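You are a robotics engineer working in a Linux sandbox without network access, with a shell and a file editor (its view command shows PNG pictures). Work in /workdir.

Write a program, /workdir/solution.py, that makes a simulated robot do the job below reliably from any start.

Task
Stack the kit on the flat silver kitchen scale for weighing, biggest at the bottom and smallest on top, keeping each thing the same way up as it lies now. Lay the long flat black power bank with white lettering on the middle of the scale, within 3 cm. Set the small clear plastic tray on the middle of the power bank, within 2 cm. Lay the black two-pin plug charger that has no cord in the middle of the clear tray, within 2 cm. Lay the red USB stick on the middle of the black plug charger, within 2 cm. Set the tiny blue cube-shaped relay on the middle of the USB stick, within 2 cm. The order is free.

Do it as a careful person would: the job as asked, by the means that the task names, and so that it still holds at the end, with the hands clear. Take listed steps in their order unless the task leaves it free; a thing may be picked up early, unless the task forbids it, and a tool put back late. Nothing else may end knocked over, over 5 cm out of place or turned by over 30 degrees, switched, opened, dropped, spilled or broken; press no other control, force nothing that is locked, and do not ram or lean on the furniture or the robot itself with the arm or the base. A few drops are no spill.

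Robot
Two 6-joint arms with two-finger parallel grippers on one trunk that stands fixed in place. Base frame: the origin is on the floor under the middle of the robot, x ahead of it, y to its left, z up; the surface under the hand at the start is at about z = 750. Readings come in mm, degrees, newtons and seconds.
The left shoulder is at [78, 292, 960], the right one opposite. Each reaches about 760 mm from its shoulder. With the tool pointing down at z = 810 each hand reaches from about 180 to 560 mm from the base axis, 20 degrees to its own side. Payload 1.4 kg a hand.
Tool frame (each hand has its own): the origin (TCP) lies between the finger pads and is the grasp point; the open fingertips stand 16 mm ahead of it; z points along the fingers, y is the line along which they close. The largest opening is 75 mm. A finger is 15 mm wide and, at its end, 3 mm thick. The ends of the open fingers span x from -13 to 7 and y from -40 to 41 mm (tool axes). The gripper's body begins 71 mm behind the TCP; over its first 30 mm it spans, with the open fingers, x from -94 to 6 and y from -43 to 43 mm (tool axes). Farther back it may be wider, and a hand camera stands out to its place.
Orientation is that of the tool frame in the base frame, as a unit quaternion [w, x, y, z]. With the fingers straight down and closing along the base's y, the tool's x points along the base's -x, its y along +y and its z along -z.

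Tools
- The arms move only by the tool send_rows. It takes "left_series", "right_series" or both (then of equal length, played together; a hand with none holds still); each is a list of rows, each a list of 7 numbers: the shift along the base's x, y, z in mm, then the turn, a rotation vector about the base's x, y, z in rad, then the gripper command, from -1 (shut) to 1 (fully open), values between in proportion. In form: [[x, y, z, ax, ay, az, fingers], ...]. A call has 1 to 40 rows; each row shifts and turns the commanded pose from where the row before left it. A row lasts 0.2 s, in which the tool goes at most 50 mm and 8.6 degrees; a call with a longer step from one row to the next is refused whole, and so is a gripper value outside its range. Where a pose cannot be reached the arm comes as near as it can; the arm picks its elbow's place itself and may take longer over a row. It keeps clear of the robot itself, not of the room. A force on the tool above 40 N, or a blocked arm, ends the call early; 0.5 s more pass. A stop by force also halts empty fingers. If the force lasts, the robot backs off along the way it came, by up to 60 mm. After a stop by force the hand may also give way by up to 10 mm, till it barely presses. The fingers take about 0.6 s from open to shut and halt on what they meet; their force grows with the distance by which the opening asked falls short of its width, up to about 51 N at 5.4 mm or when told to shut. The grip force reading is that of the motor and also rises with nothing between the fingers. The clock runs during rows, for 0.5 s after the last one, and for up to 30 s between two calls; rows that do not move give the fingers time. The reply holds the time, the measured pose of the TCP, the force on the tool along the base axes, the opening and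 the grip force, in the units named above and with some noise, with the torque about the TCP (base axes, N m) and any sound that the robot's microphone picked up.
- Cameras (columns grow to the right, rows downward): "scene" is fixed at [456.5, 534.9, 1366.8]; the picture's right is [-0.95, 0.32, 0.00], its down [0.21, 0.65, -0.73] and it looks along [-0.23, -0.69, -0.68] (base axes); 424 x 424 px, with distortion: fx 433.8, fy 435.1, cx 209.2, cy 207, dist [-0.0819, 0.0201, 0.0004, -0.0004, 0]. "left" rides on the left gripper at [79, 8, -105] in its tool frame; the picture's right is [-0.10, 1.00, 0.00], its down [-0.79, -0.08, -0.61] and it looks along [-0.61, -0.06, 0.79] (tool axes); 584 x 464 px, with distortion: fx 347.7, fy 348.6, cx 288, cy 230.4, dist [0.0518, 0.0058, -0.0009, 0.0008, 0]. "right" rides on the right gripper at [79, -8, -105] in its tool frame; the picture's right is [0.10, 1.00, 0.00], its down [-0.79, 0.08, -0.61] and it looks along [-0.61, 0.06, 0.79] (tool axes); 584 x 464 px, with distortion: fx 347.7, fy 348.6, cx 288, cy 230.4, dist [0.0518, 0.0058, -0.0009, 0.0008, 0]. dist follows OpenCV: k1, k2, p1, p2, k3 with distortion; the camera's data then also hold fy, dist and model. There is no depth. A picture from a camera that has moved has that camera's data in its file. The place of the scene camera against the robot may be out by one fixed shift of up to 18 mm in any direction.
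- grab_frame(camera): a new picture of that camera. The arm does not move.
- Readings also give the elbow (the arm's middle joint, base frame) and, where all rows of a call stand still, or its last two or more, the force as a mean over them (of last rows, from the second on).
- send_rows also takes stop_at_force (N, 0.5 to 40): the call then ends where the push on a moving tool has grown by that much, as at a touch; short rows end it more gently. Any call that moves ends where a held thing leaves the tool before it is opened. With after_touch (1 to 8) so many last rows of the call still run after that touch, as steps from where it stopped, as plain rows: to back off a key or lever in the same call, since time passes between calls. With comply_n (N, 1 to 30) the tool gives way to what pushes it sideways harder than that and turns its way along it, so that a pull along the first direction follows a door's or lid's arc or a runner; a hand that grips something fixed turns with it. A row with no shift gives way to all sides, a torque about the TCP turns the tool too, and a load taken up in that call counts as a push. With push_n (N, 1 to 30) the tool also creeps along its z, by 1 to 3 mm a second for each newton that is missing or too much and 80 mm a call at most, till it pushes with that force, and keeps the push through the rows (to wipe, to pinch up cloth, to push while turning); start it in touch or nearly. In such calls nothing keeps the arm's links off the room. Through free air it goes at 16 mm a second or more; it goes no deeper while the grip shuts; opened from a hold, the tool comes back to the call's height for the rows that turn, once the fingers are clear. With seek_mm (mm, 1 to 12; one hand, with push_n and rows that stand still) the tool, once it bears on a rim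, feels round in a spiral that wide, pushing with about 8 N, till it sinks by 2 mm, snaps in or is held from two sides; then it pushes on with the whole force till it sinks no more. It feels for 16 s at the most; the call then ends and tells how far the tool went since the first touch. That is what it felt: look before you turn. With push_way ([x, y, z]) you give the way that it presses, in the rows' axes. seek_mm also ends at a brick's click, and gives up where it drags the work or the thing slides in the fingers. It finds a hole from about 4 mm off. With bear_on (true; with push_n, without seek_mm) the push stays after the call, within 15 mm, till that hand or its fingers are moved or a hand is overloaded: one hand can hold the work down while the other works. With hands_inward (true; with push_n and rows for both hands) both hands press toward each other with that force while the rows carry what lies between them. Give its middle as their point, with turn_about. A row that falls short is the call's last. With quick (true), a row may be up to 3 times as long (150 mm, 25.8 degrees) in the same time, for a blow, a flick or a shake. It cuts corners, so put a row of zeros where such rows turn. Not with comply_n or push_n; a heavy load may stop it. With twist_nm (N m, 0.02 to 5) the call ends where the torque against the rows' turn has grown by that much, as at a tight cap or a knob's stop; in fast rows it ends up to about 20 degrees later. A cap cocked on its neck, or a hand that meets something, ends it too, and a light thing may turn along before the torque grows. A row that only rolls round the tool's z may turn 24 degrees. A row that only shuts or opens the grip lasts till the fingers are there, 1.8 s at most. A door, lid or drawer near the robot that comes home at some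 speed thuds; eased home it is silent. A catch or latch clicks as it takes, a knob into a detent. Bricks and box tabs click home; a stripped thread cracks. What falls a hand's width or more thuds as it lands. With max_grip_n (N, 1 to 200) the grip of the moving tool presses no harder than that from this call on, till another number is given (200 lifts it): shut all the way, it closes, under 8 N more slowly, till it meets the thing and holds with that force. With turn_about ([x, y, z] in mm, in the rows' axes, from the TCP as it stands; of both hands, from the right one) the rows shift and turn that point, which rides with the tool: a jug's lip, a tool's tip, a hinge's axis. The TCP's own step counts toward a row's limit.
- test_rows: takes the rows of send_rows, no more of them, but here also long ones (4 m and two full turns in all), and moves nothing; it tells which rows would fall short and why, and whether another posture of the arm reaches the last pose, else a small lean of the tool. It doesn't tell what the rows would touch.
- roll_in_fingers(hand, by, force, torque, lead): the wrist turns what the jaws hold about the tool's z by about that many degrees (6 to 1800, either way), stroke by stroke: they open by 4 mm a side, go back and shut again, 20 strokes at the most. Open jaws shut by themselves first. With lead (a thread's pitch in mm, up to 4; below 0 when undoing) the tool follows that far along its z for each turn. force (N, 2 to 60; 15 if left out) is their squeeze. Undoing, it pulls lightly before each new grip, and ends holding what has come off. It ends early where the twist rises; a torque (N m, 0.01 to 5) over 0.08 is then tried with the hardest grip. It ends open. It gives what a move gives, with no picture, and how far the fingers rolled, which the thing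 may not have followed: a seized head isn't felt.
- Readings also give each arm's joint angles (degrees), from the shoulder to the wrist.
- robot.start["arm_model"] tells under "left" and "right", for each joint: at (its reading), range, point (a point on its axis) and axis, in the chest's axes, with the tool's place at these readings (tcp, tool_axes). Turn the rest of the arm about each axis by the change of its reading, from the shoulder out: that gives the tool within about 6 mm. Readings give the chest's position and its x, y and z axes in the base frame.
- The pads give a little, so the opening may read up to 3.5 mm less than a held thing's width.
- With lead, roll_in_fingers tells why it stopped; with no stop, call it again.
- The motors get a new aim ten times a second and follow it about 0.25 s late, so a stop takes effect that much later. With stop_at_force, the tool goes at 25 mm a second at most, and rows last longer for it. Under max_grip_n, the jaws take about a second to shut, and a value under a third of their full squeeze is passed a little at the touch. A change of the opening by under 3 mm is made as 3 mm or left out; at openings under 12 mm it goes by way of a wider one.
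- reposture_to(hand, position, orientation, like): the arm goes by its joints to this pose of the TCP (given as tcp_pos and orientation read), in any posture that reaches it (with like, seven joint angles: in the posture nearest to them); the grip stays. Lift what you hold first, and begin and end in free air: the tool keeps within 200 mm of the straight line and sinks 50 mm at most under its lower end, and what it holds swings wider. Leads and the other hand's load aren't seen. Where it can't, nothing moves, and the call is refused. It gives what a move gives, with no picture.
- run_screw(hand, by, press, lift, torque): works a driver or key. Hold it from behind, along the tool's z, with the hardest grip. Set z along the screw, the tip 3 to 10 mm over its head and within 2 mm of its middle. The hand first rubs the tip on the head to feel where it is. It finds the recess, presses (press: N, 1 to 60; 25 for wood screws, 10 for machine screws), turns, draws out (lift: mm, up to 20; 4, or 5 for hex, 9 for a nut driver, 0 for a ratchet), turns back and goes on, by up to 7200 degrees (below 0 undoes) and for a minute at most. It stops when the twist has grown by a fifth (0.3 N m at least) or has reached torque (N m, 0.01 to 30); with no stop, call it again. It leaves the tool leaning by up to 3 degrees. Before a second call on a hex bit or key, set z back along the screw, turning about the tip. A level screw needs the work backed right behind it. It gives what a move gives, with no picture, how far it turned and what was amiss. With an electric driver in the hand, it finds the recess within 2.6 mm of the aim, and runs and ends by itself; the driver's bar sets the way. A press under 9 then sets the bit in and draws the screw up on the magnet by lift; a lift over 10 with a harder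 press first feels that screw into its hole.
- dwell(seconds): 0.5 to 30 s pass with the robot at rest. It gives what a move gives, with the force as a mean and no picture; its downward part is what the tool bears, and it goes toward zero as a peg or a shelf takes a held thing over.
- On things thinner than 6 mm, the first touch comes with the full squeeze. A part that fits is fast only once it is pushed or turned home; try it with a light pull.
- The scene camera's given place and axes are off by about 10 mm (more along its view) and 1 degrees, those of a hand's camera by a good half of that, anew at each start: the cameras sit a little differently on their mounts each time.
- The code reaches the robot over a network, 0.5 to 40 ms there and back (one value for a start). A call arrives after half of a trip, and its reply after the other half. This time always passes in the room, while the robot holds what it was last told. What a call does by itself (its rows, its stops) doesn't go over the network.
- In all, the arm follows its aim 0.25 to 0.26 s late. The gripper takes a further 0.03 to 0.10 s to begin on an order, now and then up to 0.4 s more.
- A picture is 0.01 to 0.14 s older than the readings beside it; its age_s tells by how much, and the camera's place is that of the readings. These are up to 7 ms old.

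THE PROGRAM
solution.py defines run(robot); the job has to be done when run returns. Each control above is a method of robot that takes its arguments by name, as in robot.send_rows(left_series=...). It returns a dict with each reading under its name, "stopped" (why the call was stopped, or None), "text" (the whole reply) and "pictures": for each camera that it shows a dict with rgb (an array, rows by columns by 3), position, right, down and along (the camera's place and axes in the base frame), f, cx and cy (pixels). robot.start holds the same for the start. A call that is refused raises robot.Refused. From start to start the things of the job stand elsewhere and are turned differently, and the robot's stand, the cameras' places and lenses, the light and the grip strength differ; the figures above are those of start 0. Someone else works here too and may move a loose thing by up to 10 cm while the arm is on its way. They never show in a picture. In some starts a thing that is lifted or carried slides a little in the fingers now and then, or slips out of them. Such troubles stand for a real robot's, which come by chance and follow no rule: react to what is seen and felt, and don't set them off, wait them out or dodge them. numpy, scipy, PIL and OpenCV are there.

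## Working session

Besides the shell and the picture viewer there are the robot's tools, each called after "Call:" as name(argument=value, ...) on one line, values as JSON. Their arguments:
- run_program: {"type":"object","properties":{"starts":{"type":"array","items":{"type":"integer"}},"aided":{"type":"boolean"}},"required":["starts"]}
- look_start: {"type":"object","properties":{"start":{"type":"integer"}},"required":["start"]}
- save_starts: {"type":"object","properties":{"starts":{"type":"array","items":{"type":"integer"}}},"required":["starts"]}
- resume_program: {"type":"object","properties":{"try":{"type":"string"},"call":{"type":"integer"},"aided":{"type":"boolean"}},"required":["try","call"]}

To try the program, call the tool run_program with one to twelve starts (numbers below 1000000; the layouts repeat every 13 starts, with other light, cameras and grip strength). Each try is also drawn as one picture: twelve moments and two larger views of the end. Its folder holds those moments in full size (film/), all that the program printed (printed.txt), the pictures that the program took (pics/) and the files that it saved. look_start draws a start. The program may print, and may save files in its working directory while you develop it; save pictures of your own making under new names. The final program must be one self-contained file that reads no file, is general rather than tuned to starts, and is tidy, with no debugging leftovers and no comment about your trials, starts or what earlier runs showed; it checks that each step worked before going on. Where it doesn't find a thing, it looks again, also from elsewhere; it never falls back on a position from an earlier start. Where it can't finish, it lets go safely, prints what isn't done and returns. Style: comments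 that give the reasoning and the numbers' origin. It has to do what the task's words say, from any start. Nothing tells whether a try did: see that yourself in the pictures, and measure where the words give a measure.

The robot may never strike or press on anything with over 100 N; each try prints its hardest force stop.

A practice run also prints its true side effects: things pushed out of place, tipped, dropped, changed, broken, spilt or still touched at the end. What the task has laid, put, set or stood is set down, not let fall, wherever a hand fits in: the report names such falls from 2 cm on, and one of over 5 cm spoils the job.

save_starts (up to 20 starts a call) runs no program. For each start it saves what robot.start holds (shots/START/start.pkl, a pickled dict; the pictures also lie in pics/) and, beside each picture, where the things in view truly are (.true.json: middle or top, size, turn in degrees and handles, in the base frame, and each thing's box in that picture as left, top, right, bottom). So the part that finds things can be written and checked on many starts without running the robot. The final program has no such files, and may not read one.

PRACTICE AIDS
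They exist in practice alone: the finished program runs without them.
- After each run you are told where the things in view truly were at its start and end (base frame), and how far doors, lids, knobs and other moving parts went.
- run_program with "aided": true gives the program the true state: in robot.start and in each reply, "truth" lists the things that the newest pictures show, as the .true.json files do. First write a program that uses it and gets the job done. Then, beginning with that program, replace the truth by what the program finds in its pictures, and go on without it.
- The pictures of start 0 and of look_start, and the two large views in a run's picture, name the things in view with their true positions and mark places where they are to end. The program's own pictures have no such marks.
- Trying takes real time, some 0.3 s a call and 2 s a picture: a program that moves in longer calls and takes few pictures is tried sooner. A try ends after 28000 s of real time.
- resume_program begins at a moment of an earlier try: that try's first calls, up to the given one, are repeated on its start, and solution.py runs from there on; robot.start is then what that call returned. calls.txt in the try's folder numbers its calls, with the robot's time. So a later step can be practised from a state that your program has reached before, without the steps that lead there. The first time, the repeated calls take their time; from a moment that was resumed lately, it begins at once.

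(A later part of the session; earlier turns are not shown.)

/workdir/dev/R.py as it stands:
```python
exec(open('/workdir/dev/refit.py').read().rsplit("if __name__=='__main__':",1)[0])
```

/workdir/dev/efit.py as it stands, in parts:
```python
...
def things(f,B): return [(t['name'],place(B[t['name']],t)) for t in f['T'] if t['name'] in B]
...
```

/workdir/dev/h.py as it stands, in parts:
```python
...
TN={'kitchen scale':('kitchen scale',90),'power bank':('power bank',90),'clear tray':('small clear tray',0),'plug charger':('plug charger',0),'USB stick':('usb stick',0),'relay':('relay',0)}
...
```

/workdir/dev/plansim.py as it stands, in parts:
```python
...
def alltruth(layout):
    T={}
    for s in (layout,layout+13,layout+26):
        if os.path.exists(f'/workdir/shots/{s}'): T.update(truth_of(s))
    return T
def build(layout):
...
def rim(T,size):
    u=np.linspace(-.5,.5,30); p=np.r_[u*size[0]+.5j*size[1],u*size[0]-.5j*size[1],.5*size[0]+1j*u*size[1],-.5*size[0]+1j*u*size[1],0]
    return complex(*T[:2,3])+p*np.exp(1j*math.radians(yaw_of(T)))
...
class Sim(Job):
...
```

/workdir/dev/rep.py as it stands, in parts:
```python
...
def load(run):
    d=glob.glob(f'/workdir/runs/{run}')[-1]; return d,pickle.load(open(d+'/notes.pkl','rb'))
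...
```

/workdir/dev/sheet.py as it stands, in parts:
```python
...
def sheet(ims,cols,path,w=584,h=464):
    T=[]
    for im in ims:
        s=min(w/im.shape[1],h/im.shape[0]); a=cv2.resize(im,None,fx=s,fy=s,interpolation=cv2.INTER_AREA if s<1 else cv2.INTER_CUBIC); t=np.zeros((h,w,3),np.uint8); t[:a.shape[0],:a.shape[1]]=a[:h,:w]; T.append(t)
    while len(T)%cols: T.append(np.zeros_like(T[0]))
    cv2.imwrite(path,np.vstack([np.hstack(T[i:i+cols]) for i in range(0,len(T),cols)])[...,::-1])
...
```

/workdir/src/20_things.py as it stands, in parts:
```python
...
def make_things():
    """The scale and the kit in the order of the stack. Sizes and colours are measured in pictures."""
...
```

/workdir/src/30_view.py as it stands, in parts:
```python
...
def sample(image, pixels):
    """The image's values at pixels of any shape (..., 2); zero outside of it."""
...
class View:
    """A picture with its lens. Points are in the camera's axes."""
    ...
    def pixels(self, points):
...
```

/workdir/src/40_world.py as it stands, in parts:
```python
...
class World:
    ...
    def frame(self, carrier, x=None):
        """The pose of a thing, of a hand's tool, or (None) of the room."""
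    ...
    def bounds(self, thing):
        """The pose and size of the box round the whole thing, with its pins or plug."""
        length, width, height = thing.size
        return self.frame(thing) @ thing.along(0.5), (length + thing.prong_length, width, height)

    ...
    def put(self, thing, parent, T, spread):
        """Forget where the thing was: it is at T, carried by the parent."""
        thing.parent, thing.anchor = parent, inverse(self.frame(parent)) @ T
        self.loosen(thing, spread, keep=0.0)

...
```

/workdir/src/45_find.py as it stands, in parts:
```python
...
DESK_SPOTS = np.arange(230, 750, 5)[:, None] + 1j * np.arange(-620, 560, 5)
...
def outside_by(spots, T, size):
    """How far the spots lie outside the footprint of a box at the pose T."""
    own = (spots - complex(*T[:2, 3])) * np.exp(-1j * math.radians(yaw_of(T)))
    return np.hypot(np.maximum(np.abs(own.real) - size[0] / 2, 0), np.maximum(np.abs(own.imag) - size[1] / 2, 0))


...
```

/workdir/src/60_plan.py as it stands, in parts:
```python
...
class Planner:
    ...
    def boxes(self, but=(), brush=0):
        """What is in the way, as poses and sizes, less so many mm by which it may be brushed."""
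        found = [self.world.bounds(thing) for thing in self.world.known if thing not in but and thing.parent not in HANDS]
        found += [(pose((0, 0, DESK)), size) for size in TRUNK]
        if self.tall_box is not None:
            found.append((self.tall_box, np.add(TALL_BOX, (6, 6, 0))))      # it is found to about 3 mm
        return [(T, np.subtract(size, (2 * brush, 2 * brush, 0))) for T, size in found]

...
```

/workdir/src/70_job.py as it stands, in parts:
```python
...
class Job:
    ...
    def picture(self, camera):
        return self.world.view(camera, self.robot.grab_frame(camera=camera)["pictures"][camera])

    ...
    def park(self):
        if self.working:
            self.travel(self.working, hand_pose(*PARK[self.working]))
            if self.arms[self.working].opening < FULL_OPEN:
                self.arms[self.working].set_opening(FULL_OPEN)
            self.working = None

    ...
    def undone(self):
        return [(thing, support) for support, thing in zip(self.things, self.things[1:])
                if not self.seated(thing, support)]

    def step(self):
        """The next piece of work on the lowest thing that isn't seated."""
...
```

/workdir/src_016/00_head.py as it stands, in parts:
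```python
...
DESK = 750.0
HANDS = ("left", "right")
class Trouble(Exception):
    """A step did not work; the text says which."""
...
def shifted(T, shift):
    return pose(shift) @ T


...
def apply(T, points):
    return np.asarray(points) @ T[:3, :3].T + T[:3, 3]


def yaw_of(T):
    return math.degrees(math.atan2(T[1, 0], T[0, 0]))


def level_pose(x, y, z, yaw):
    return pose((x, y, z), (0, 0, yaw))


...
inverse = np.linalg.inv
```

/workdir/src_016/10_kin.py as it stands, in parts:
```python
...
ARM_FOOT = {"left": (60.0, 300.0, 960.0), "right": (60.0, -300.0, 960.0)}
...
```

```bash
cd /workdir && cat dev/plansim.py; ls dev; ls shots | tr '\n' ' '
```

```text
exec(open('/workdir/dev/h.py').read())
import collections
def alltruth(layout):
    T={}
    for s in (layout,layout+13,layout+26):
        if os.path.exists(f'/workdir/shots/{s}'): T.update(truth_of(s))
    return T
def build(layout):
    st=pickle.load(open(f'/workdir/shots/{layout}/start.pkl','rb')); arms,W=setup(st); T=alltruth(layout); P=Planner(W)
    for t in W.things: W.put(t,None,tpose(T,t),[.1]*6); t.prong_votes=1.
    b=T.get('wide clear box',{'centre':[425,381],'yaw':-89}); P.tall_box=level_pose(*b['centre'][:2],DESK,b['yaw']+90)
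    sp=DESK_SPOTS.ravel(); edge=b['centre'][0]-425+280-8
    other=[(level_pose(*t['centre'][:2],DESK,t['yaw']),t['size']) for n,t in T.items() if 'size' in t and n not in [v[0] for v in TN.values()] and t.get('foot_top_z',[0])[0]>740 and max(t['size'])<500]
    tk=sp.real<edge
    for B in other: tk|=outside_by(sp,*B)<=0
    P.clutter=sp[tk]; P.other=other; P.edge=edge
    return W,P
def setq(W,hand,q,width=75):
    T=link_poses(hand,q)[-1]; r=cv2.Rodrigues(T[:3,:3])[0].ravel(); a=np.linalg.norm(r)
    W.arms[hand].reply={hand+'_tcp_pos':T[:3,3],hand+'_orientation':[math.cos(a/2),*(r/a*math.sin(a/2))],hand+'_grip_width':width}
def rim(T,size):
    u=np.linspace(-.5,.5,30); p=np.r_[u*size[0]+.5j*size[1],u*size[0]-.5j*size[1],.5*size[0]+1j*u*size[1],-.5*size[0]+1j*u*size[1],0]
    return complex(*T[:2,3])+p*np.exp(1j*math.radians(yaw_of(T)))
def shove(W,P,t,rng,gap=8):
    T0=W.frame(t)
    for _ in range(200):
        a=rng.uniform(0,6.283); d=rng.uniform(50,100); W.put(t,None,shifted(T0@pose(turn=(0,0,rng.uniform(-15,15))),(d*math.cos(a),d*math.sin(a),0)),[.1]*6)
        B=W.bounds(t); r=rim(*B)
        if r.real.min()>P.edge and all(outside_by(r,*b).min()>gap and outside_by(rim(*b),*B).min()>gap for b in P.boxes([t])+P.other) and min(math.dist(ARM_FOOT[h][:2],B[0][:2,3]) for h in HANDS)<590: return
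    W.put(t,None,T0,[.1]*6)
class Sim(Job):
    def __init__(s,W,P):
        s.world,s.planner,s.things,s.arms=W,P,W.things,W.arms; s.working=None; s.surveyed=True; s.in_doubt=None; s.grip=None; s.log=[]
        for h in HANDS:
            setq(W,h,joints_for(h,hand_pose(*PARK[h]))); a=W.arms[h]
            a.follow=lambda path,speed,h=h,a=a: setq(W,h,path[-1],a.width)
            a.settle=lambda goal,*x,h=h,a=a,**k: setq(W,h,goal,a.width)
            def so(o,f=200,h=h,a=a): a.opening=o; setq(W,h,a.joints,o if o else s.cur.size[s.grip.axis])
            a.set_opening=so
    def picture(s,c): return None
    def look(s,v,**k): return set(s.things)
    def check_hold(s,h,t): return s.look(None)
    def pick(s,hand,thing,grip,*a):
        s.cur=thing; R=grip.pose; s.log.append('%s:%s t%d l%d o%d y%d e%d'%(thing.name[:2],hand[0],round(math.degrees(math.atan2(-R[2,0],-R[2,2]))),grip.lean,apply(R,(1,0,10))[0].round(),yaw_of(s.world.frame(thing)@R@np.diag([-1,1,-1,1])),s.world.joints_to_read(hand,s.world.frame(thing)@R)[2])); Job.pick(s,hand,thing,grip,*a)
def trial(layout,seed):
    W,P=build(layout); J=Sim(W,P); rng=np.random.default_rng(seed*13+layout); moved=set(); t0=time.time()
    try:
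        for _ in range(20):
            if not J.undone(): break
            t=J.undone()[0][0]
            if seed and t not in moved: moved.add(t); shove(W,P,t,rng)
            J.step()
        else: raise Trouble('loop')
        J.park(); res='ok'
    except Trouble as e: res='%s at %s y%d'%(e,W.frame(t)[:2,3].round(),yaw_of(W.frame(t)))
    return res,J,time.time()-t0
if __name__=='__main__':
    for seed in eval(sys.argv[1]):
        for layout in eval(sys.argv[2]) if len(sys.argv)>2 else range(13):
            res,J,dt=trial(layout,seed)
            if res!='ok' or not seed or len(sys.argv)>3: print(seed,layout,res,'%.0fs'%dt,' | '.join(J.log if res=='ok' else J.log[-1:]),flush=True)
R.py
arm.py
base_probe.py
boxcache.pkl
boxcache.py
boxdata.py
boxm.py
boxn.py
boxt.py
boxview.py
cal.pkl
cal2.pkl
camerr.py
cand.py
cand0.pkl
cand1.pkl
candrep.py
common.py
det.pkl
efit.py
finger.pkl
h.py
kin.py
logwrap.py
montage.py
overview.py
plansim.py
pool1.pkl
pool2.pkl
pool3.pkl
pool4.pkl
pool5.pkl
probe_settle.py
refind.py
refit.py
rep.py
replay.py
resurv.py
sc.py
scpool.py
sct.py
sctune.py
shape_p.pkl
shapes_dev.py
sheet.py
slips.py
sm.py
sub.py
surv.py
survcache.pkl
survcache.py
survey_probe.py
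t1.py
t10.py
t2.py
t3.py
t4.py
t5.py
t6.py
t7.py
t8.py
t9.py
tl.py
topstat.py
truecam15.pkl
truecam17.pkl
truecam19.pkl
truecam20.pkl
truecam21.pkl
truecam22.pkl
truecam23.pkl
truecam24.pkl
truecam25.pkl
truecam26.pkl
truecam29.pkl
truecam31.pkl
0 1 10 11 12 13 14 15 16 17 18 19 2 20 21 22 23 24 25 26 27 28 29 3 30 31 32 33 34 35 36 37 38 39 4 5 6 7 8 9 
```

```bash
cd /workdir && export OMP_NUM_THREADS=1 && cat > dev/lay.py <<'E'
import sys; sys.argv=sys.argv[:1]
exec(open('/workdir/dev/plansim.py').read().rsplit("if __name__",1)[0])
for l in range(13):
    T=alltruth(l); b=T.get('wide clear box',{'centre':[425,381]})['centre']; sh=np.array([b[0]-425,b[1]-481])
    print(l,'shift',sh.round(),*['%s(%d,%d,%d)'%(n[:2],*(np.array(T[v[0]]['centre'][:2])-sh),T[v[0]]['yaw']) for n,v in TN.items()])
E
python dev/lay.py
```

```text
0 shift [0. 0.] ki(430,-220,-90) po(430,-40,-90) cl(490,100,-90) pl(370,80,-90) US(350,190,-90) re(460,210,-90)
1 shift [-51. 100.] ki(431,-220,-90) po(431,-40,-90) cl(491,100,-90) pl(371,80,-90) US(351,190,-90) re(461,210,-90)
2 shift [ 50. 100.] ki(397,-256,-41) po(479,-44,-90) cl(438,114,-90) pl(321,6,-90) US(353,170,-90) re(377,324,-88)
3 shift [49. 50.] ki(431,-220,-90) po(431,-40,-90) cl(491,100,-90) pl(371,80,-90) US(351,190,-90) re(461,210,-90)
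4 shift [ 0. 50.] ki(398,-306,97) po(407,-162,-90) cl(441,95,-90) pl(300,62,-90) US(420,264,-90) re(432,317,-159)
5 shift [50. 50.] ki(395,-243,126) po(370,-29,-90) cl(513,43,-90) pl(387,154,-90) US(302,184,-90) re(490,236,152)
6 shift [100.  50.] ki(351,-256,7) po(417,19,-90) cl(457,147,-90) pl(296,40,-90) US(354,295,-90) re(529,197,58)
7 shift [  0. 100.] ki(414,-227,108) po(379,-37,-90) cl(477,83,-90) pl(355,75,-90) US(304,156,-90) re(514,278,24)
8 shift [-50.   0.] ki(430,-220,-90) po(430,-40,-90) cl(490,100,-90) pl(370,80,-90) US(350,190,-90) re(460,210,-90)
9 shift [0. 0.] ki(430,-220,-90) po(430,-40,-90) cl(490,100,-90) pl(370,80,-90) US(350,190,-90) re(460,210,-90)
10 shift [  0. 100.] ki(424,-323,95) po(370,-75,-90) cl(512,92,-90) pl(320,139,-90) US(293,63,-90) re(426,147,-33)
11 shift [ 0. 50.] ki(379,-312,173) po(468,-54,-90) cl(465,141,-90) pl(403,51,-90) US(293,249,-90) re(373,253,-65)
12 shift [   0. -100.] ki(406,-365,8) po(411,-125,-90) cl(428,108,-90) pl(299,-15,-90) US(324,61,-90) re(470,266,-6)
```

```bash
cd /workdir && export OMP_NUM_THREADS=1 && cat > dev/newlay.py <<'E'
import sys; ARGS=sys.argv[1:]; sys.argv=sys.argv[:1]
exec(open('/workdir/dev/plansim.py').read().rsplit("if __name__",1)[0])
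NOM=[(400,-270),(420,-50),(470,105),(345,70),(335,190),(450,250)]; SD=[(35,60),(45,60),(40,45),(45,60),(45,80),(55,60)]
def newtrial(seed):
    rng=np.random.default_rng(seed); W,P=build(0); sh=np.array([rng.choice([-50,0,0,50,50,100]),rng.choice([-100,-50,0,50,100]),0.])
    P.tall_box=shifted(P.tall_box,sh); P.other=[(shifted(T,sh),s) for T,s in P.other]; P.edge+=sh[0]
    sp=DESK_SPOTS.ravel(); tk=sp.real<P.edge
    for B in P.other: tk|=outside_by(sp,*B)<=0
    P.clutter=sp[tk]
    for t in W.things: t.anchor=None
    for i,t in enumerate(W.things):
        for _ in range(3000):
            xy=rng.normal(NOM[i],SD[i])+sh[:2]; W.put(t,None,level_pose(*xy,DESK,rng.uniform(-180,180) if i in (0,5) else (0 if i==1 else -90)),[.1]*6)
            B=W.bounds(t); r=rim(*B)
            if r.real.min()>P.edge+8 and all(outside_by(r,*b).min()>22 and outside_by(rim(*b),*B).min()>22 for b in P.boxes([t])+P.other) and min(math.dist(ARM_FOOT[h][:2],B[0][:2,3]) for h in HANDS)<585: break
        else: return 'nolayout',None,0
    desc=' '.join('%s(%d,%d,%d)'%(t.name[:2],*W.frame(t)[:2,3],yaw_of(W.frame(t))) for t in W.things)+' sh%s'%sh[:2]
    J=Sim(W,P); t0=time.time(); J.desc=desc
    try:
        for _ in range(25):
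            if not J.undone(): break
            t=J.undone()[0][0]; J.step()
        else: raise Trouble('loop')
        J.park(); res='ok'
    except Trouble as e: res='%s at %s y%d'%(e,W.frame(t)[:2,3].round(),yaw_of(W.frame(t)))
    return res,J,time.time()-t0
if __name__=='__main__':
    n=0
    for seed in eval(ARGS[0]):
        res,J,dt=newtrial(seed); n+=res=='ok'
        if res!='ok' or len(ARGS)>1: print(seed,res,'%.0fs'%dt,J and J.desc,J and ' | '.join(J.log if res=='ok' else J.log[-1:]),flush=True)
    print('ok',n)
E
python - <<'E'
import sys; sys.argv=sys.argv[:1]
exec(open('/workdir/dev/plansim.py').read().rsplit("if __name__",1)[0])
W,P=build(0); print([(t.name[:2],round(yaw_of(W.frame(t)))) for t in W.things])
E
(timeout 560 python dev/newlay.py "range(0,200,2)" > /tmp/nl0.txt 2>&1 &  timeout 560 python dev/newlay.py "range(1,200,2)" > /tmp/nl1.txt 2>&1; wait); cat /tmp/nl0.txt /tmp/nl1.txt
```

```text
[('ki', 0), ('po', 0), ('cl', -90), ('pl', -90), ('US', -90), ('re', -90)]
55 loop at [461. 246.] y-90 53s ki(515,-72,-164) po(455,116,0) cl(615,235,-90) pl(461,246,-90) US(390,392,-90) re(537,360,34) sh[100. 100.] US:l t6 l0 o0 y0 e60
```

```bash
cd /workdir && export OMP_NUM_THREADS=1 && (nohup python dev/newlay.py "range(100,400)" 1 > /tmp/nl2.txt 2>&1 &) ; python - <<'E'
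exec(open('/workdir/dev/newlay.py').read().rsplit("if __name__",1)[0])
res,J,dt=newtrial(55); print(res); print('\n'.join(J.log))
E
```

```text
loop at [461. 246.] y-90
po:r t30 l0 o0 y0 e44
cl:l t0 l-12 o0 y90 e52
cl:l t0 l0 o0 y90 e63
cl:r t18 l0 o0 y90 e51
US:l t0 l0 o0 y-90 e117
US:l t6 l0 o0 y-89 e85
US:l t6 l0 o0 y0 e60
US:l t6 l0 o0 y-89 e89
US:l t6 l0 o0 y0 e60
US:l t6 l0 o0 y-89 e89
US:l t6 l0 o0 y0 e60
US:l t6 l0 o0 y-89 e89
US:l t6 l0 o0 y0 e60
US:l t6 l0 o0 y-89 e89
US:l t6 l0 o0 y0 e60
US:l t6 l0 o0 y-89 e89
US:l t6 l0 o0 y0 e60
US:l t6 l0 o0 y-89 e89
US:l t6 l0 o0 y0 e60
US:l t6 l0 o0 y-89 e89
US:l t6 l0 o0 y0 e60
US:l t6 l0 o0 y-89 e89
US:l t6 l0 o0 y0 e60
US:l t6 l0 o0 y-89 e89
US:l t6 l0 o0 y0 e60
```

```bash
cd /workdir && export OMP_NUM_THREADS=1 && python dev/rep.py 017_start66 140 175; python dev/rep.py 017_start67 245 300; python - <<'E'
import pickle,glob
for r,a,b in (('017_start66',135,175),('017_start67',240,290)):
    L=pickle.load(open(f'/workdir/runs/{r}/log.pkl','rb')); print([(i,k['camera']) for i,(n,k,o) in enumerate(L) if n=='grab_frame' and a<=i<=b])
E
```

```text
== 017_start66s0:0.9 [141 ] s0:0.5 [143 ] s1:0.7 w42.4 [147 ] || TROUBLE(148 the right arm stopped: stopped in row 11 (right hand): the held thing left the tool; the commanded pose is now the measured one) w57.5 w75.0 [153 cl6/9] adopt-pl-NO [155 cl5/9] adopt-pl-NO [157 cl5/9] adopt-pl-NO [161 po3/6] [163 po6/7] [165 ] [167 ] [170 cl5/9] [172 cl4/9] [174 cl4/9] 
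== 017_start67[245 ] s0:0.9 [247 ] s2:0.9 w16.6 [252 re4/7] || TROUBLE(253 the left arm stopped: stopped in row 6 (left hand): the held thing left the tool; the commanded pose is now the measured one) w29.1 w74.6 [258 ] adopt-re 
258 PLAN re l t0 l0 ->(390,0) [260 re7/9] w29.8 s2:0.9 [265 re8/9] s1:0.9 [268 re8/9] s1:0.6 w15.4 [272 re9/3] || [274 re9/3] s0:1.0 [276 re9/3] s3:0.8 [281 re9/3] s4:0.6 w26.2 w74.6 [289 re7/9] 
289 PLAN re r t0 l0 ->US(447,-155) [292 cl6/4 re7/9] w29.4 
[(135, 'left'), (138, 'right'), (141, 'right'), (143, 'right'), (147, 'right'), (153, 'right'), (155, 'right'), (157, 'right'), (159, 'scene'), (161, 'left'), (163, 'left'), (165, 'left'), (167, 'left'), (170, 'right'), (172, 'right'), (174, 'right')]
[(240, 'left'), (245, 'left'), (247, 'left'), (252, 'left'), (258, 'left'), (260, 'left'), (265, 'left'), (268, 'left'), (272, 'left'), (274, 'left'), (276, 'left'), (281, 'left'), (289, 'left')]
```

```bash
cd /workdir && export OMP_NUM_THREADS=1 && python dev/rep.py p 017_start66 "[138,141,153,155,157,174]" "cols=3,w=500,crop=(110,60,470,330),over=False" && cp view/s.png view/a.png && python dev/rep.py p 017_start67 "[240,245,258,260,265,289]" "cols=3,w=500,crop=(160,110,420,330),over=False"
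```

```text
(no output)
```

View /workdir/view/a.png

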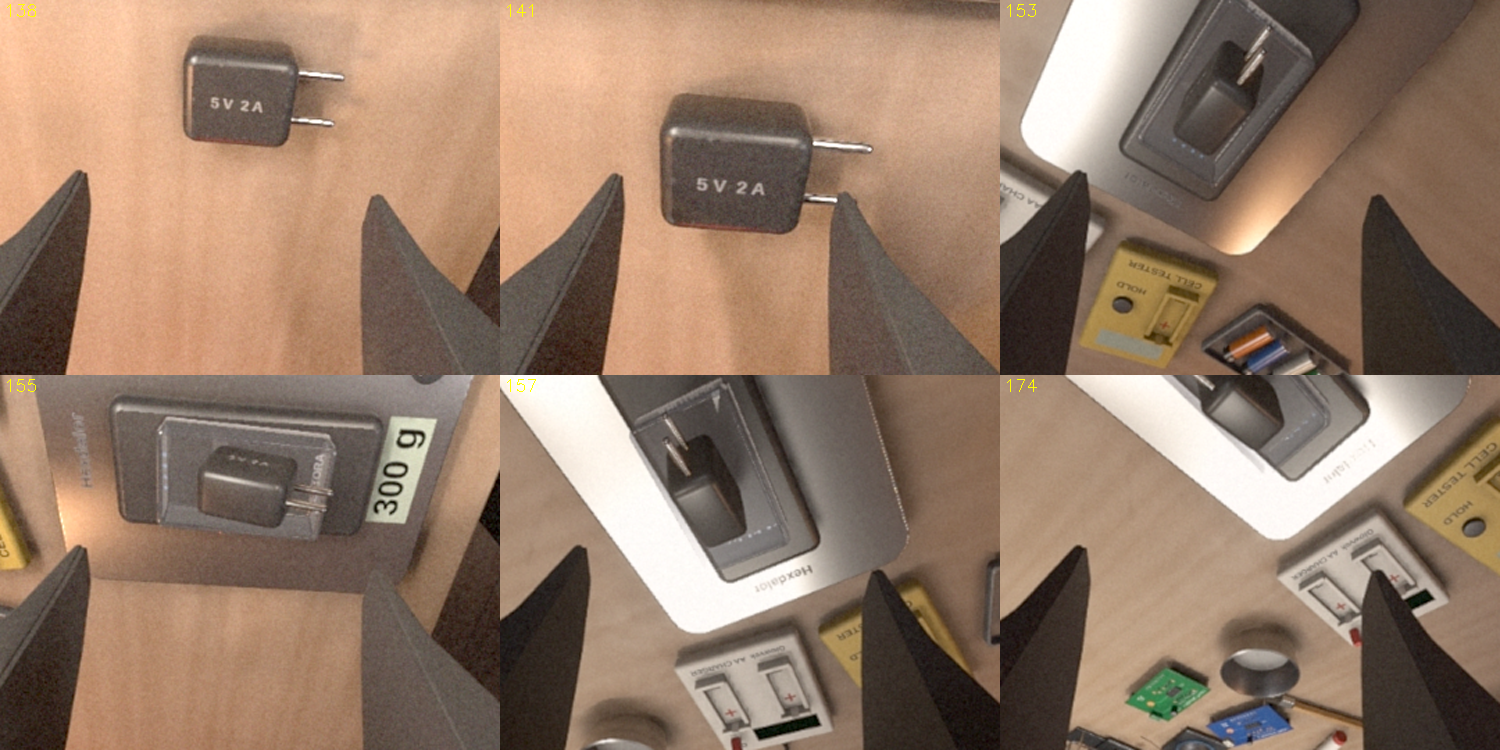

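View /workdir/view/s.png

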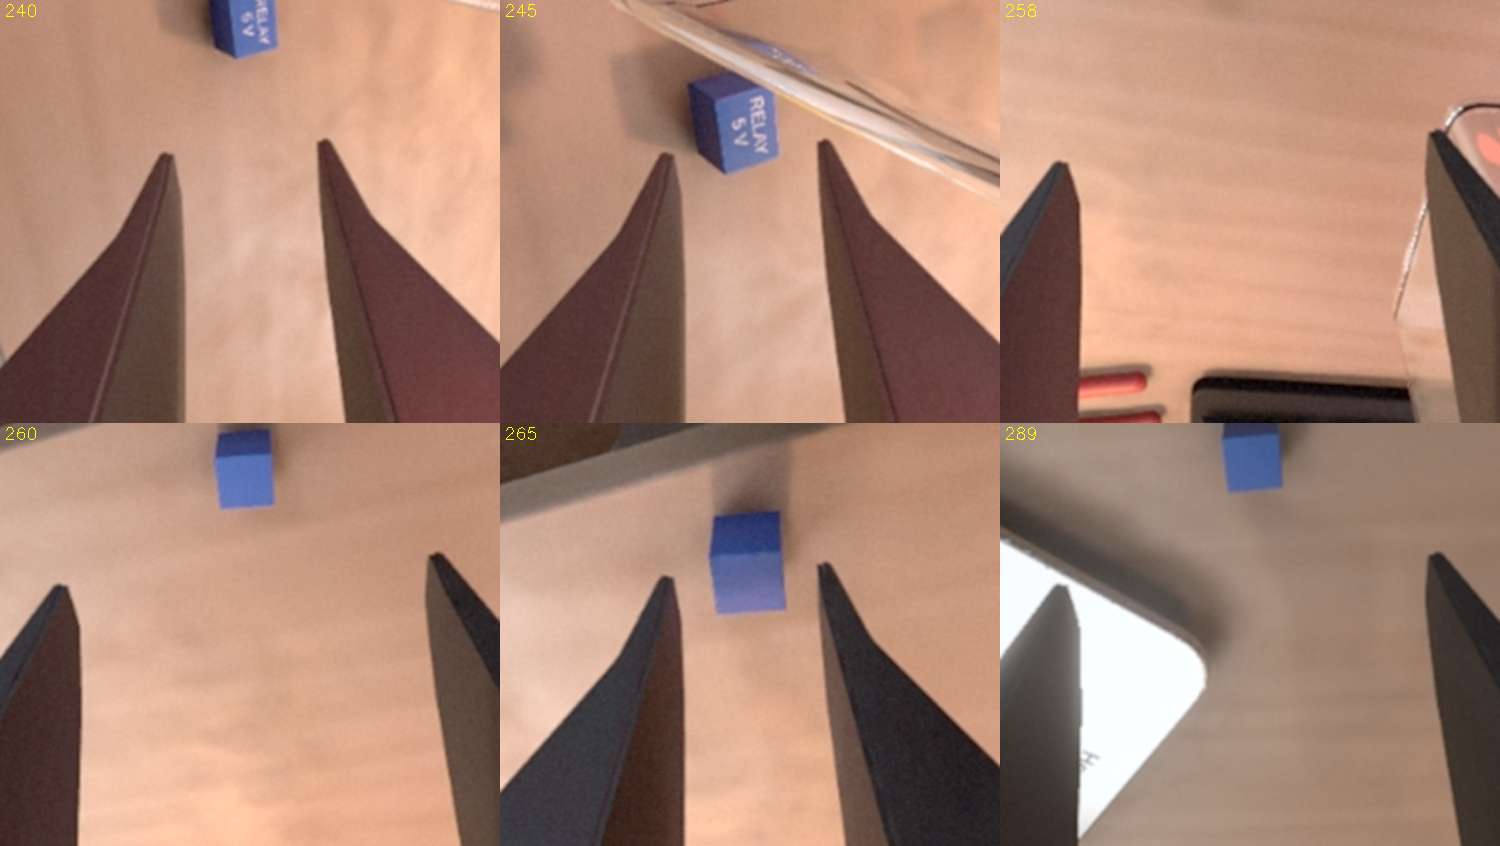

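```bash
sleep 420; cd /workdir; wc -l /tmp/nl2.txt; grep -v " ok " /tmp/nl2.txt | cut -c1-260; awk '{print NF}' /tmp/nl2.txt | sort -n | tail -3
```

```text
74 /tmp/nl2.txt
80
81
81
```

```bash
cd /workdir && export OMP_NUM_THREADS=1 && cat > dev/letter.py <<'E'
exec(open('/workdir/dev/R.py').read().rsplit("if __name__",1)[0])
out=[]; things={t.name:t for t in make_things()}
for d in sorted(glob.glob('/workdir/runs/0[12][0-9]_start*')):
    run=os.path.basename(d)
    if run<'016' or not os.path.exists(d+'/notes.pkl'): continue
    N=pickle.load(open(d+'/notes.pkl','rb')); L=pickle.load(open(d+'/log.pkl','rb')); last={}
    for n in N:
        if n['kind']=='fit' and n['cam']!='scene': last[n['call']]=n
    for c,n in last.items():
        if L[c][0]!='grab_frame' or n['cam'] not in L[c][2]['pictures']: continue
        p=dict(L[c][2]['pictures'][n['cam']]); rgb=None
        for k,name in ((1,'power bank'),(3,'plug charger'),(4,'USB stick'),(5,'relay')):
            sh=n['report'].get(name)
            if not sh or sh[0]<.9 or sh[1]<.5 or n['after']['things'][k][0] in HANDS or any(t[0]==name for t in n['after']['things']): continue
            if name not in n['after']['frames']: continue
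            if rgb is None: rgb=cv2.imdecode(p['rgb'],1); 
            T=inverse(n['camera'])@n['after']['frames'][name]; v=View.__new__(View); v.picture=p
            px=v.pixels(apply(T,things[name].body)); x0,y0=np.maximum(px.min(0).astype(int)-12,0); x1,y1=px.max(0).astype(int)+12
            q={**p,'rgb':rgb[y0:y1,x0:x1].copy(),'cx':p['cx']-x0,'cy':p['cy']-y0}
            tr=n['truth'][name]
            if q['rgb'].size and k!=1: out.append((run,c,name,T,q,tr and tr.get('tilt')))
pickle.dump(out,open('/workdir/dev/letter.pkl','wb')); print(len(out))
E
python dev/letter.py; python - <<'E'
exec(open('/workdir/dev/R.py').read().rsplit("if __name__",1)[0])
D=pickle.load(open('/workdir/dev/letter.pkl','rb')); rng=np.random.default_rng(0); ims=[]
for name in ('plug charger','USB stick','relay'):
    S=[d for d in D if d[2]==name and 150<d[3][2,3]<300]; print(name,len(S))
    for i in rng.choice(len(S),20):
        rgb=S[i][4]['rgb']; ims.append(cv2.resize(rgb,None,fx=150/max(rgb.shape),fy=150/max(rgb.shape),interpolation=cv2.INTER_CUBIC)[:150,:150])
sheet(ims,10,'/workdir/view/s.png',150,150)
E
```

```text
Traceback (most recent call last):
  File "/workdir/dev/letter.py", line 1, in <module>
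    exec(open('/workdir/dev/R.py').read().rsplit("if __name__",1)[0])
    ~~~~^^^^^^^^^^^^^^^^^^^^^^^^^^^^^^^^^^^^^^^^^^^^^^^^^^^^^^^^^^^^^
  File "<string>", line 1
    exec(open('/workdir/dev/refit.py').read().rsplit("
                                                     ^
SyntaxError: unterminated string literal (detected at line 1)
Traceback (most recent call last):
  File "<stdin>", line 1, in <module>
  File "<string>", line 1
    exec(open('/workdir/dev/refit.py').read().rsplit("
                                                     ^
SyntaxError: unterminated string literal (detected at line 1)
```

View /workdir/view/s.png

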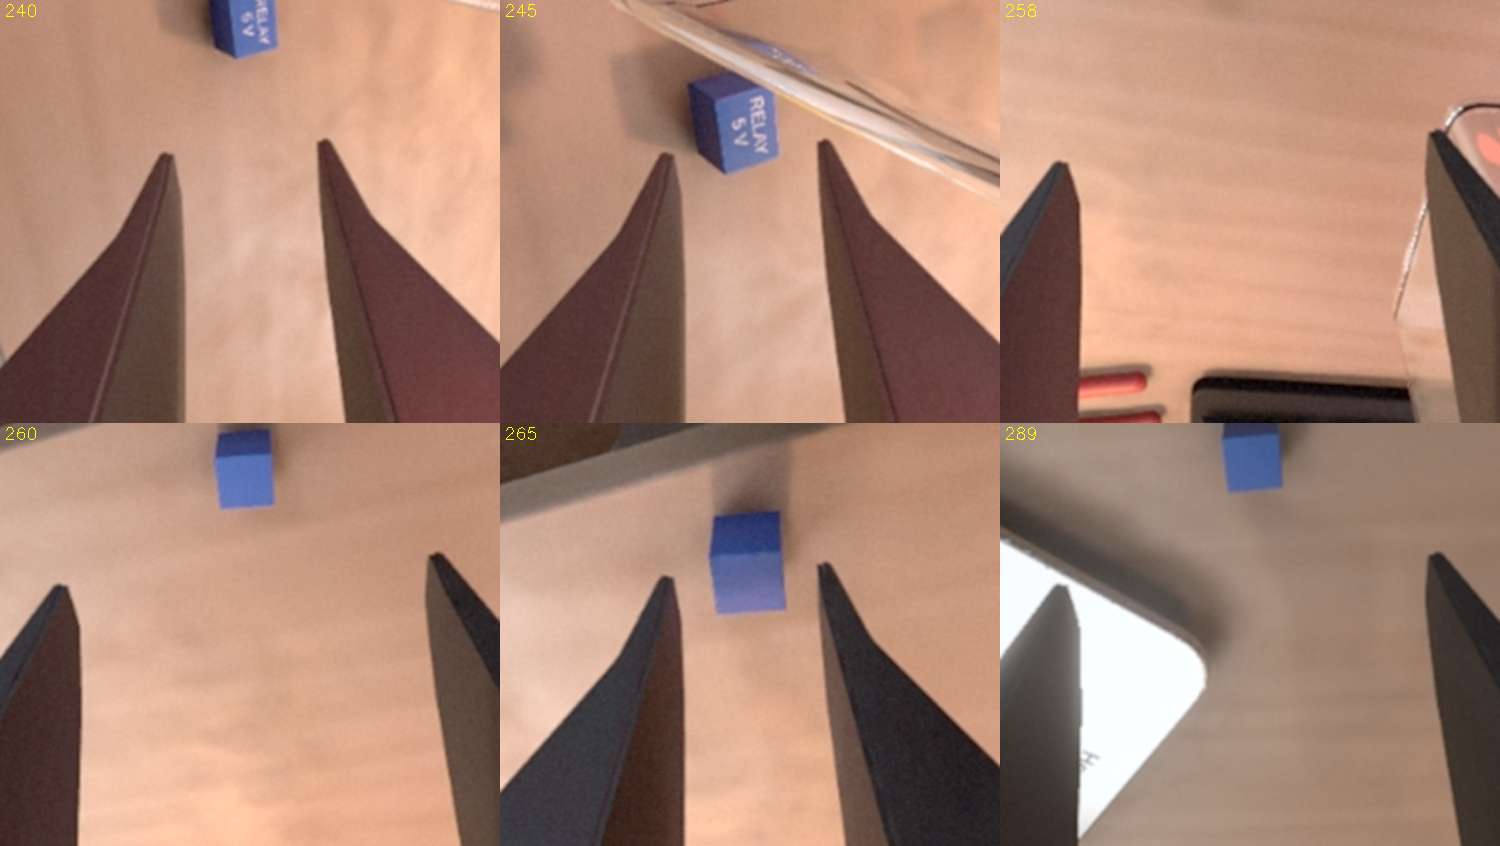

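```bash
cd /workdir && export OMP_NUM_THREADS=1 && sed -i "1s/.*/exec(open('\/workdir\/dev\/R.py').read())/" dev/letter.py && python dev/letter.py && python - <<'E'
exec(open('/workdir/dev/R.py').read())
D=pickle.load(open('/workdir/dev/letter.pkl','rb')); rng=np.random.default_rng(0); ims=[]
for name in ('plug charger','USB stick','relay'):
    S=[d for d in D if d[2]==name and 150<d[3][2,3]<300]; print(name,len(S))
    for i in rng.choice(len(S),20):
        rgb=S[i][4]['rgb']; ims.append(cv2.resize(rgb,None,fx=150/max(rgb.shape),fy=150/max(rgb.shape),interpolation=cv2.INTER_CUBIC)[:150,:150])
sheet(ims,10,'/workdir/view/l.png',150,150)
E
```

```text
1696
plug charger 316
USB stick 324
relay 389
```

View /workdir/view/l.png

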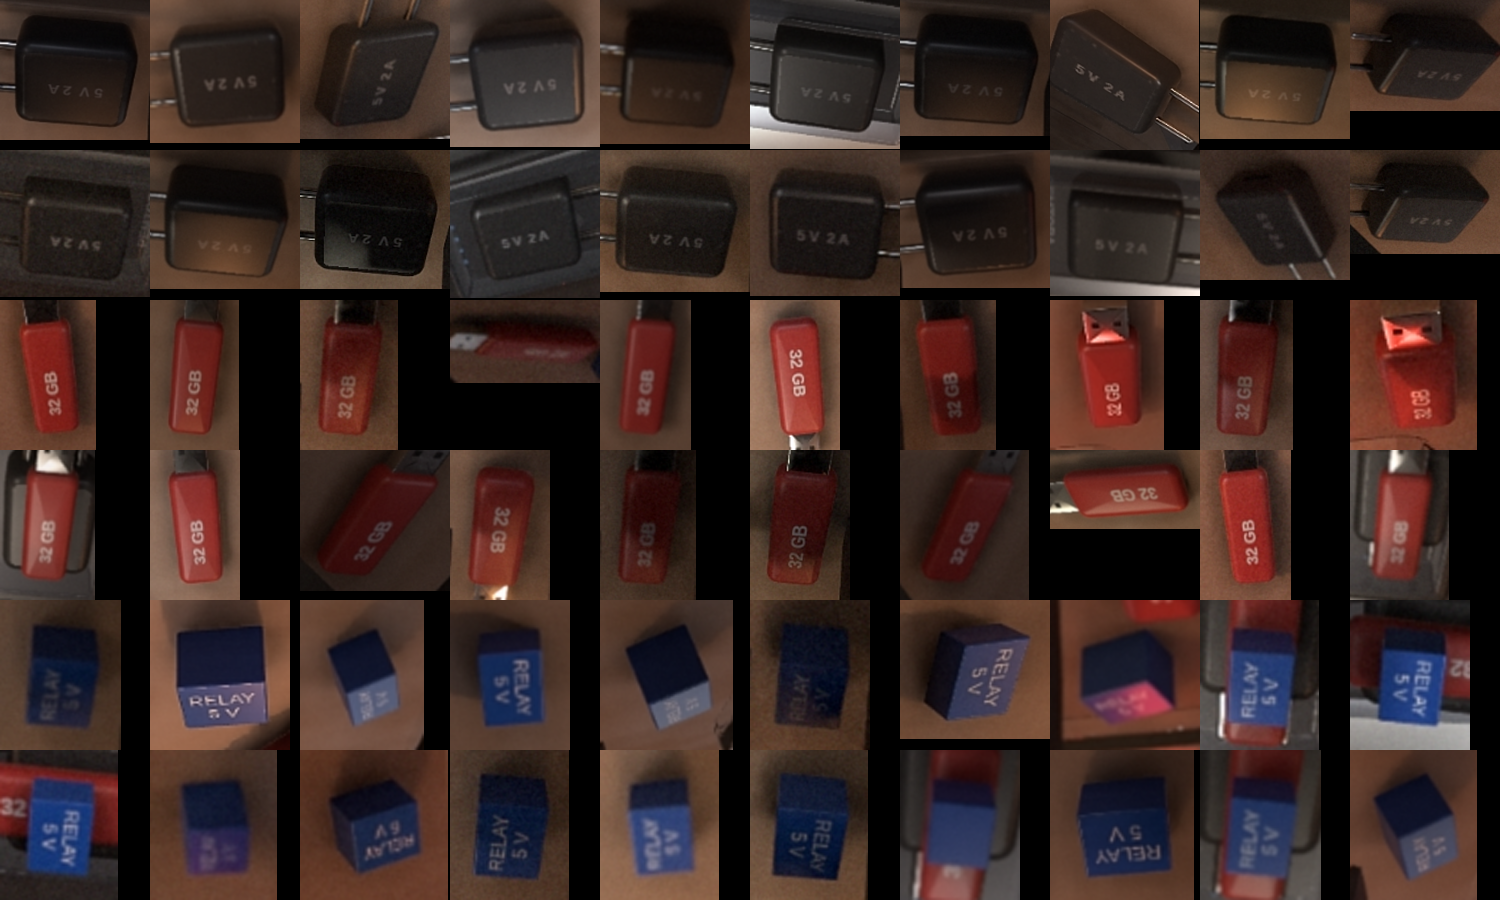

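```bash
cd /workdir && export OMP_NUM_THREADS=1 && cat > dev/letter2.py <<'E'
exec(open('/workdir/dev/R.py').read())
D=pickle.load(open('/workdir/dev/letter.pkl','rb')); things={t.name:t for t in make_things()}
def face_score(v,T,thing,up):
    half=(thing.high-thing.low)/2; axis=np.abs(up).argmax(); middle=(thing.high+thing.low)/2+up*half
    flat=np.maximum(half-thing.shape[4]*.6-2,3)
    grid=np.stack(np.meshgrid(*[np.arange(-h,h,.5) if i!=axis else [0] for i,h in enumerate(flat)],indexing='ij'),-1).squeeze()
    c=apply(T,middle); facing=-(T[:3,:3]@up)@c/np.linalg.norm(c)
    sharp=facing*v.picture['f']/c[2]
    if facing<.3: return None
    white=cv2.GaussianBlur(sample(v.rgb,v.pixels(apply(T,middle+grid))),(0,0),1.0)
    out=[]
    for ch in (white.min(2),white.mean(2)):
        top=cv2.morphologyEx(ch,cv2.MORPH_TOPHAT,np.ones((11,11),np.uint8))
        out+= [np.percentile(top,96)/(np.median(ch)+10), np.percentile(top,96)/np.hypot(v.grain,.03*(np.median(ch)+20))]
    return sharp,facing,*out
R=[]
for run,c,name,T,q,tilt in D:
    if min(q['rgb'].shape[:2])<12: continue
    v=View('left',q,None)
    for up in np.r_[np.eye(3),-np.eye(3)[:2]]:
        s=face_score(v,T,things[name],up)
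        if s: R.append((run,c,name,int(up[2]),tilt,abs(up[0]),*s))
pickle.dump(R,open('/workdir/dev/letter2.pkl','wb'))
for name in ('plug charger','USB stick','relay'):
  for lo,hi in ((.5,.9),(.9,1.3),(1.3,9)):
    for top in (1,0):
        S=np.array([r[8:] for r in R if r[2]==name and r[3]==top and lo<r[6]<=hi and not r[4] and (top or not r[5] or name=='relay')])
        if len(S): print(name[:5],lo,'top ' if top else 'side',len(S),*[np.percentile(S[:,k],[1,5,50] if top else [50,95,99]).round(2) for k in range(4)])
print([(r[0][-2:],r[1],r[3],round(r[6],1),round(r[8],2),round(r[9],1)) for r in R if r[4] and r[6]>.9])
E
python dev/letter2.py
```

```text
plug  0.5 top  68 [0.06 0.08 0.25] [1.39 1.7  4.06] [0.06 0.08 0.24] [1.54 1.75 4.29]
plug  0.5 side 121 [0.1  0.49 0.87] [1.16 5.11 8.41] [0.08 0.43 0.77] [1.07 5.27 7.  ]
plug  0.9 top  83 [0.12 0.14 0.35] [2.78 3.07 6.51] [0.12 0.14 0.32] [2.75 3.29 6.46]
plug  0.9 side 88 [0.08 0.27 0.47] [1.1  3.34 6.89] [0.07 0.26 0.36] [1.01 3.67 5.57]
plug  1.3 top  276 [0.1  0.12 0.34] [1.83 2.6  6.3 ] [0.06 0.07 0.3 ] [1.43 1.93 5.81]
plug  1.3 side 44 [0.07 0.15 0.2 ] [0.89 1.33 1.36] [0.06 0.15 0.18] [0.81 1.25 1.29]
USB s 0.5 top  111 [0.26 0.29 0.57] [ 4.66  5.76 10.81] [0.14 0.16 0.29] [3.33 3.99 7.1 ]
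USB s 0.5 side 34 [0.16 0.25 0.4 ] [1.74 3.14 3.87] [0.1  0.19 0.33] [1.68 2.69 3.  ]
USB s 0.9 top  89 [0.29 0.34 0.64] [ 5.19  7.66 12.25] [0.16 0.21 0.31] [3.9  5.29 7.81]
USB s 0.9 side 7 [0.17 0.24 0.25] [2.4  3.87 4.1 ] [0.12 0.15 0.15] [2.65 3.12 3.14]
USB s 1.3 top  331 [0.33 0.39 0.83] [ 5.99  7.87 13.71] [0.21 0.22 0.39] [4.23 5.47 8.9 ]
USB s 1.3 side 1 [0.43 0.43 0.43] [2.82 2.82 2.82] [0.28 0.28 0.28] [2.83 2.83 2.83]
relay 0.5 top  159 [0.08 0.1  0.24] [2.15 2.83 6.04] [0.07 0.09 0.19] [2.06 2.51 5.04]
relay 0.5 side 254 [0.08 0.21 0.26] [1.03 3.23 3.74] [0.06 0.12 0.17] [1.06 2.13 3.13]
relay 0.9 top  89 [0.1  0.15 0.41] [ 2.79  4.27 10.06] [0.08 0.12 0.27] [2.52 3.45 7.08]
relay 0.9 side 193 [0.06 0.13 0.15] [0.88 1.41 1.62] [0.04 0.1  0.13] [0.78 1.4  1.63]
relay 1.3 top  335 [0.19 0.32 0.8 ] [ 5.32  6.88 14.58] [0.16 0.23 0.42] [3.96 5.51 9.22]
relay 1.3 side 94 [0.06 0.13 0.18] [0.88 1.26 1.55] [0.04 0.09 0.11] [0.73 1.17 1.37]
[('54', 285, 1, np.float64(1.6), np.float32(0.04), np.float32(1.0)), ('54', 290, 0, np.float64(1.0), np.float32(0.06), np.float32(1.0)), ('54', 290, 1, np.float64(1.9), np.float32(0.03), np.float32(0.7)), ('54', 293, 0, np.float64(1.2), np.float32(0.07), np.float32(1.0)), ('54', 293, 1, np.float64(2.0), np.float32(0.37), np.float32(4.4)), ('54', 316, 1, np.float64(1.6), np.float32(0.3), np.float32(7.3)), ('54', 319, 1, np.float64(1.7), np.float32(0.26), np.float32(5.7)), ('54', 325, 0, np.float64(1.1), np.float32(0.07), np.float32(1.2)), ('54', 325, 1, np.float64(2.0), np.float32(0.37), np.float32(4.8)), ('54', 327, 0, np.float64(1.3), np.float32(0.06), np.float32(0.9)), ('54', 327, 1, np.float64(2.1), np.float32(0.42), np.float32(5.0)), ('54', 351, 1, np.float64(1.6), np.float32(0.13), np.float32(2.7)), ('67', 260, 1, np.float64(1.7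), np.float32(0.22), np.float32(5.3)), ('67', 265, 0, np.float64(1.0), np.float32(0.07), np.float32(1.3)), ('67', 265, 1, np.float64(2.0), np.float32(0.05), np.float32(1.2)), ('67', 268, 0, np.float64(1.3), np.float32(0.04), np.float32(0.6)), ('67', 268, 1, np.float64(2.1), np.float32(0.79), np.float32(11.5)), ('67', 289, 1, np.float64(1.7), np.float32(0.35), np.float32(8.8)), ('67', 292, 1, np.float64(1.7), np.float32(0.36), np.float32(8.5)), ('67', 303, 0, np.float64(1.0), np.float32(0.05), np.float32(0.9)), ('67', 303, 1, np.float64(2.1), np.float32(0.45), np.float32(7.2)), ('67', 305, 0, np.float64(1.3), np.float32(0.04), np.float32(0.6)), ('67', 305, 1, np.float64(2.2), np.float32(0.34), np.float32(4.7)), ('67', 328, 1, np.float64(1.7), np.float32(0.23), np.float32(4.7))]
```

```bash
cd /workdir && export OMP_NUM_THREADS=1 && cat > dev/letter2.py <<'E'
exec(open('/workdir/dev/R.py').read())
D=pickle.load(open('/workdir/dev/letter.pkl','rb')); things={t.name:t for t in make_things()}
def face_score(v,T,thing,up):
    half=(thing.high-thing.low)/2; axis=np.abs(up).argmax(); middle=(thing.high+thing.low)/2+up*half
    c=apply(T,middle); facing=-(T[:3,:3]@up)@c/np.linalg.norm(c)
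    sharp=facing*v.picture['f']/c[2]
    if facing<.3: return None
    grid=np.stack(np.meshgrid(*[np.linspace(-.55*h,.55*h,25) if i!=axis else [0] for i,h in enumerate(half)]),-1).reshape(-1,3)
    px=v.pixels(apply(T,middle+grid)); white=v.rgb.min(2); out=[]
    for mm in (3,5):
        k=int(mm*v.picture['f']/c[2])//2*2+3
        top=sample(cv2.morphologyEx(white,cv2.MORPH_TOPHAT,np.ones((k,k),np.uint8)),px); lev=np.median(sample(white,px))
        out+= [np.percentile(top,p)/np.hypot(v.grain,.03*(lev+20)) for p in (85,95)]
    return sharp,facing,*out
R=[]
for run,c,name,T,q,tilt in D:
    if min(q['rgb'].shape[:2])<12: continue
    v=View('left',q,None)
    for up in np.r_[np.eye(3),-np.eye(3)[:2]]:
        s=face_score(v,T,things[name],up)
        if s: R.append((run,c,name,int(up[2]),tilt,abs(up[0]),*map(float,s)))
for name in ('plug charger','USB stick','relay'):
  for lo,hi in ((.5,.9),(.9,1.3),(1.3,9)):
    for top in (1,0):
        S=np.array([r[8:] for r in R if r[2]==name and r[3]==top and lo<r[6]<=hi and not r[4] and (top or not r[5] or name=='relay')])
        if len(S): print(name[:5],lo,'top ' if top else 'side',len(S),*[np.percentile(S[:,k],[1,5,50] if top else [50,95,99]).round(1) for k in range(4)])
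print([(r[1],r[3],round(r[6],1),round(r[8],1),round(r[11],1)) for r in R if r[4] and r[6]>.9])
E
python dev/letter2.py; wc -l /tmp/nl2.txt; grep -v " ok " /tmp/nl2.txt | cut -c1-260
```

```text
plug  0.5 top  68 [0.7 1.  2.2] [1.7 2.  5.2] [0.9 1.3 3.1] [2.  2.4 5.9]
plug  0.5 side 121 [1.  4.8 5.9] [ 1.4  6.1 10. ] [1.3 4.8 6.3] [ 1.7  6.3 10.9]
plug  0.9 top  83 [0.8 1.  2.1] [3.1 3.6 7.3] [1.  1.4 2.9] [3.8 4.2 8.8]
plug  0.9 side 88 [1.3 4.6 6.9] [1.7 6.4 9.4] [1.6 5.2 7. ] [2.  7.2 9.5]
plug  1.3 top  276 [0.6 0.7 1.7] [2.9 3.7 8.1] [0.9 1.2 2.2] [3.2 3.9 8.9]
plug  1.3 side 44 [1.1 1.7 1.7] [1.5 2.1 2.1] [1.4 1.9 2. ] [1.7 2.3 2.5]
USB s 0.5 top  111 [2.9 4.3 8.9] [ 4.5  5.8 12.1] [ 5.9  6.7 13.4] [ 7.7  8.6 16.9]
USB s 0.5 side 34 [0.6 1.4 1.6] [0.9 1.8 2.1] [0.8 1.6 1.8] [1.1 2.1 2.2]
USB s 0.9 top  89 [2.7 3.4 6.4] [4.2 5.1 9.1] [ 5.7  7.4 13.2] [ 7.1  9.4 16.8]
USB s 0.9 side 7 [0.4 0.5 0.6] [0.6 0.8 0.8] [0.4 0.6 0.6] [0.6 0.8 0.9]
USB s 1.3 top  331 [3.1 4.1 8.8] [ 4.5  6.1 12.9] [ 6.   8.5 14.9] [ 7.7 11.  19.5]
USB s 1.3 side 1 [0.3 0.3 0.3] [0.5 0.5 0.5] [0.3 0.3 0.3] [0.5 0.5 0.5]
relay 0.5 top  159 [2.2 2.9 5.6] [3.  3.9 7.2] [3.5 3.9 6.9] [4.4 5.  8.3]
relay 0.5 side 254 [0.7 1.4 1.8] [1.  1.8 2.2] [0.9 2.  2.7] [1.1 2.4 2.9]
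relay 0.9 top  89 [2.2 3.9 8.5] [ 3.   4.8 10.5] [3.5 5.1 9.6] [ 4.3  6.  11.8]
relay 0.9 side 193 [0.9 1.5 1.7] [1.2 1.9 2.1] [1.2 1.9 2.2] [1.6 2.3 2.7]
relay 1.3 top  335 [ 3.8  5.9 11.6] [ 5.4  7.7 14.5] [ 5.3  7.5 14. ] [ 7.4  9.1 17.1]
relay 1.3 side 94 [1.1 1.7 1.9] [1.3 2.1 2.4] [1.3 2.1 2.3] [1.6 2.5 2.9]
[(285, 1, 1.6, 0.6, 0.9), (290, 0, 1.0, 0.9, 1.8), (290, 1, 1.9, 0.6, 1.1), (293, 0, 1.2, 0.8, 1.5), (293, 1, 2.0, 1.1, 1.6), (316, 1, 1.6, 0.3, 0.6), (319, 1, 1.7, 0.4, 0.7), (325, 0, 1.1, 1.2, 2.0), (325, 1, 2.0, 1.2, 1.6), (327, 0, 1.3, 1.2, 1.9), (327, 1, 2.1, 1.2, 1.9), (351, 1, 1.6, 0.2, 0.9), (260, 1, 1.7, 0.4, 0.5), (265, 0, 1.0, 0.8, 1.0), (265, 1, 2.0, 0.4, 0.7), (268, 0, 1.3, 0.9, 1.2), (268, 1, 2.1, 0.8, 1.1), (289, 1, 1.7, 0.2, 0.3), (292, 1, 1.7, 0.2, 0.4), (303, 0, 1.0, 0.9, 1.5), (303, 1, 2.1, 0.7, 1.0), (305, 0, 1.3, 0.8, 1.2), (305, 1, 2.2, 0.8, 1.3), (328, 1, 1.7, 0.2, 0.4)]
83 /tmp/nl2.txt
```

```bash
cd /workdir; ps aux | grep newlay | head -3; tail -2 /tmp/nl2.txt | cut -c1-400; awk '{print $3}' /tmp/nl2.txt | sort -n | tail -4 | tr '\n' ' '
```

```text
agent     7787  0.0  0.0   4320  2676 ?        S    13:48   0:00 grep newlay
183 ok 16s ki(535,-58,89) po(543,172,0) cl(564,272,-90) pl(414,189,-90) US(478,304,-90) re(550,368,153) sh[100. 100.] po:l t30 l-5 o0 y2 e94 | cl:l t30 l-5 o0 y92 e57 | pl:r t36 l5 o0 y-3 e35 | US:l t0 l0 o0 y-90 e90 | US:r t18 l0 o0 y90 e79 | re:l t6 l5 o0 y-27 e55 | re:r t18 l0 o0 y90 e84
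184 ok 5s ki(437,-365,78) po(439,-38,0) cl(473,75,-90) pl(314,-44,-90) US(339,73,-90) re(556,178,-125) sh[   0. -100.] po:r t6 l0 o0 y0 e68 | cl:l t6 l0 o0 y-90 e66 | cl:r t6 l0 o0 y45 e66 | pl:r t0 l0 o0 y0 e99 | US:r t6 l0 o0 y90 e65 | re:l t0 l0 o0 y-125 e57 | re:r t0 l0 o0 y0 e66
16s 16s 17s 18s 
```

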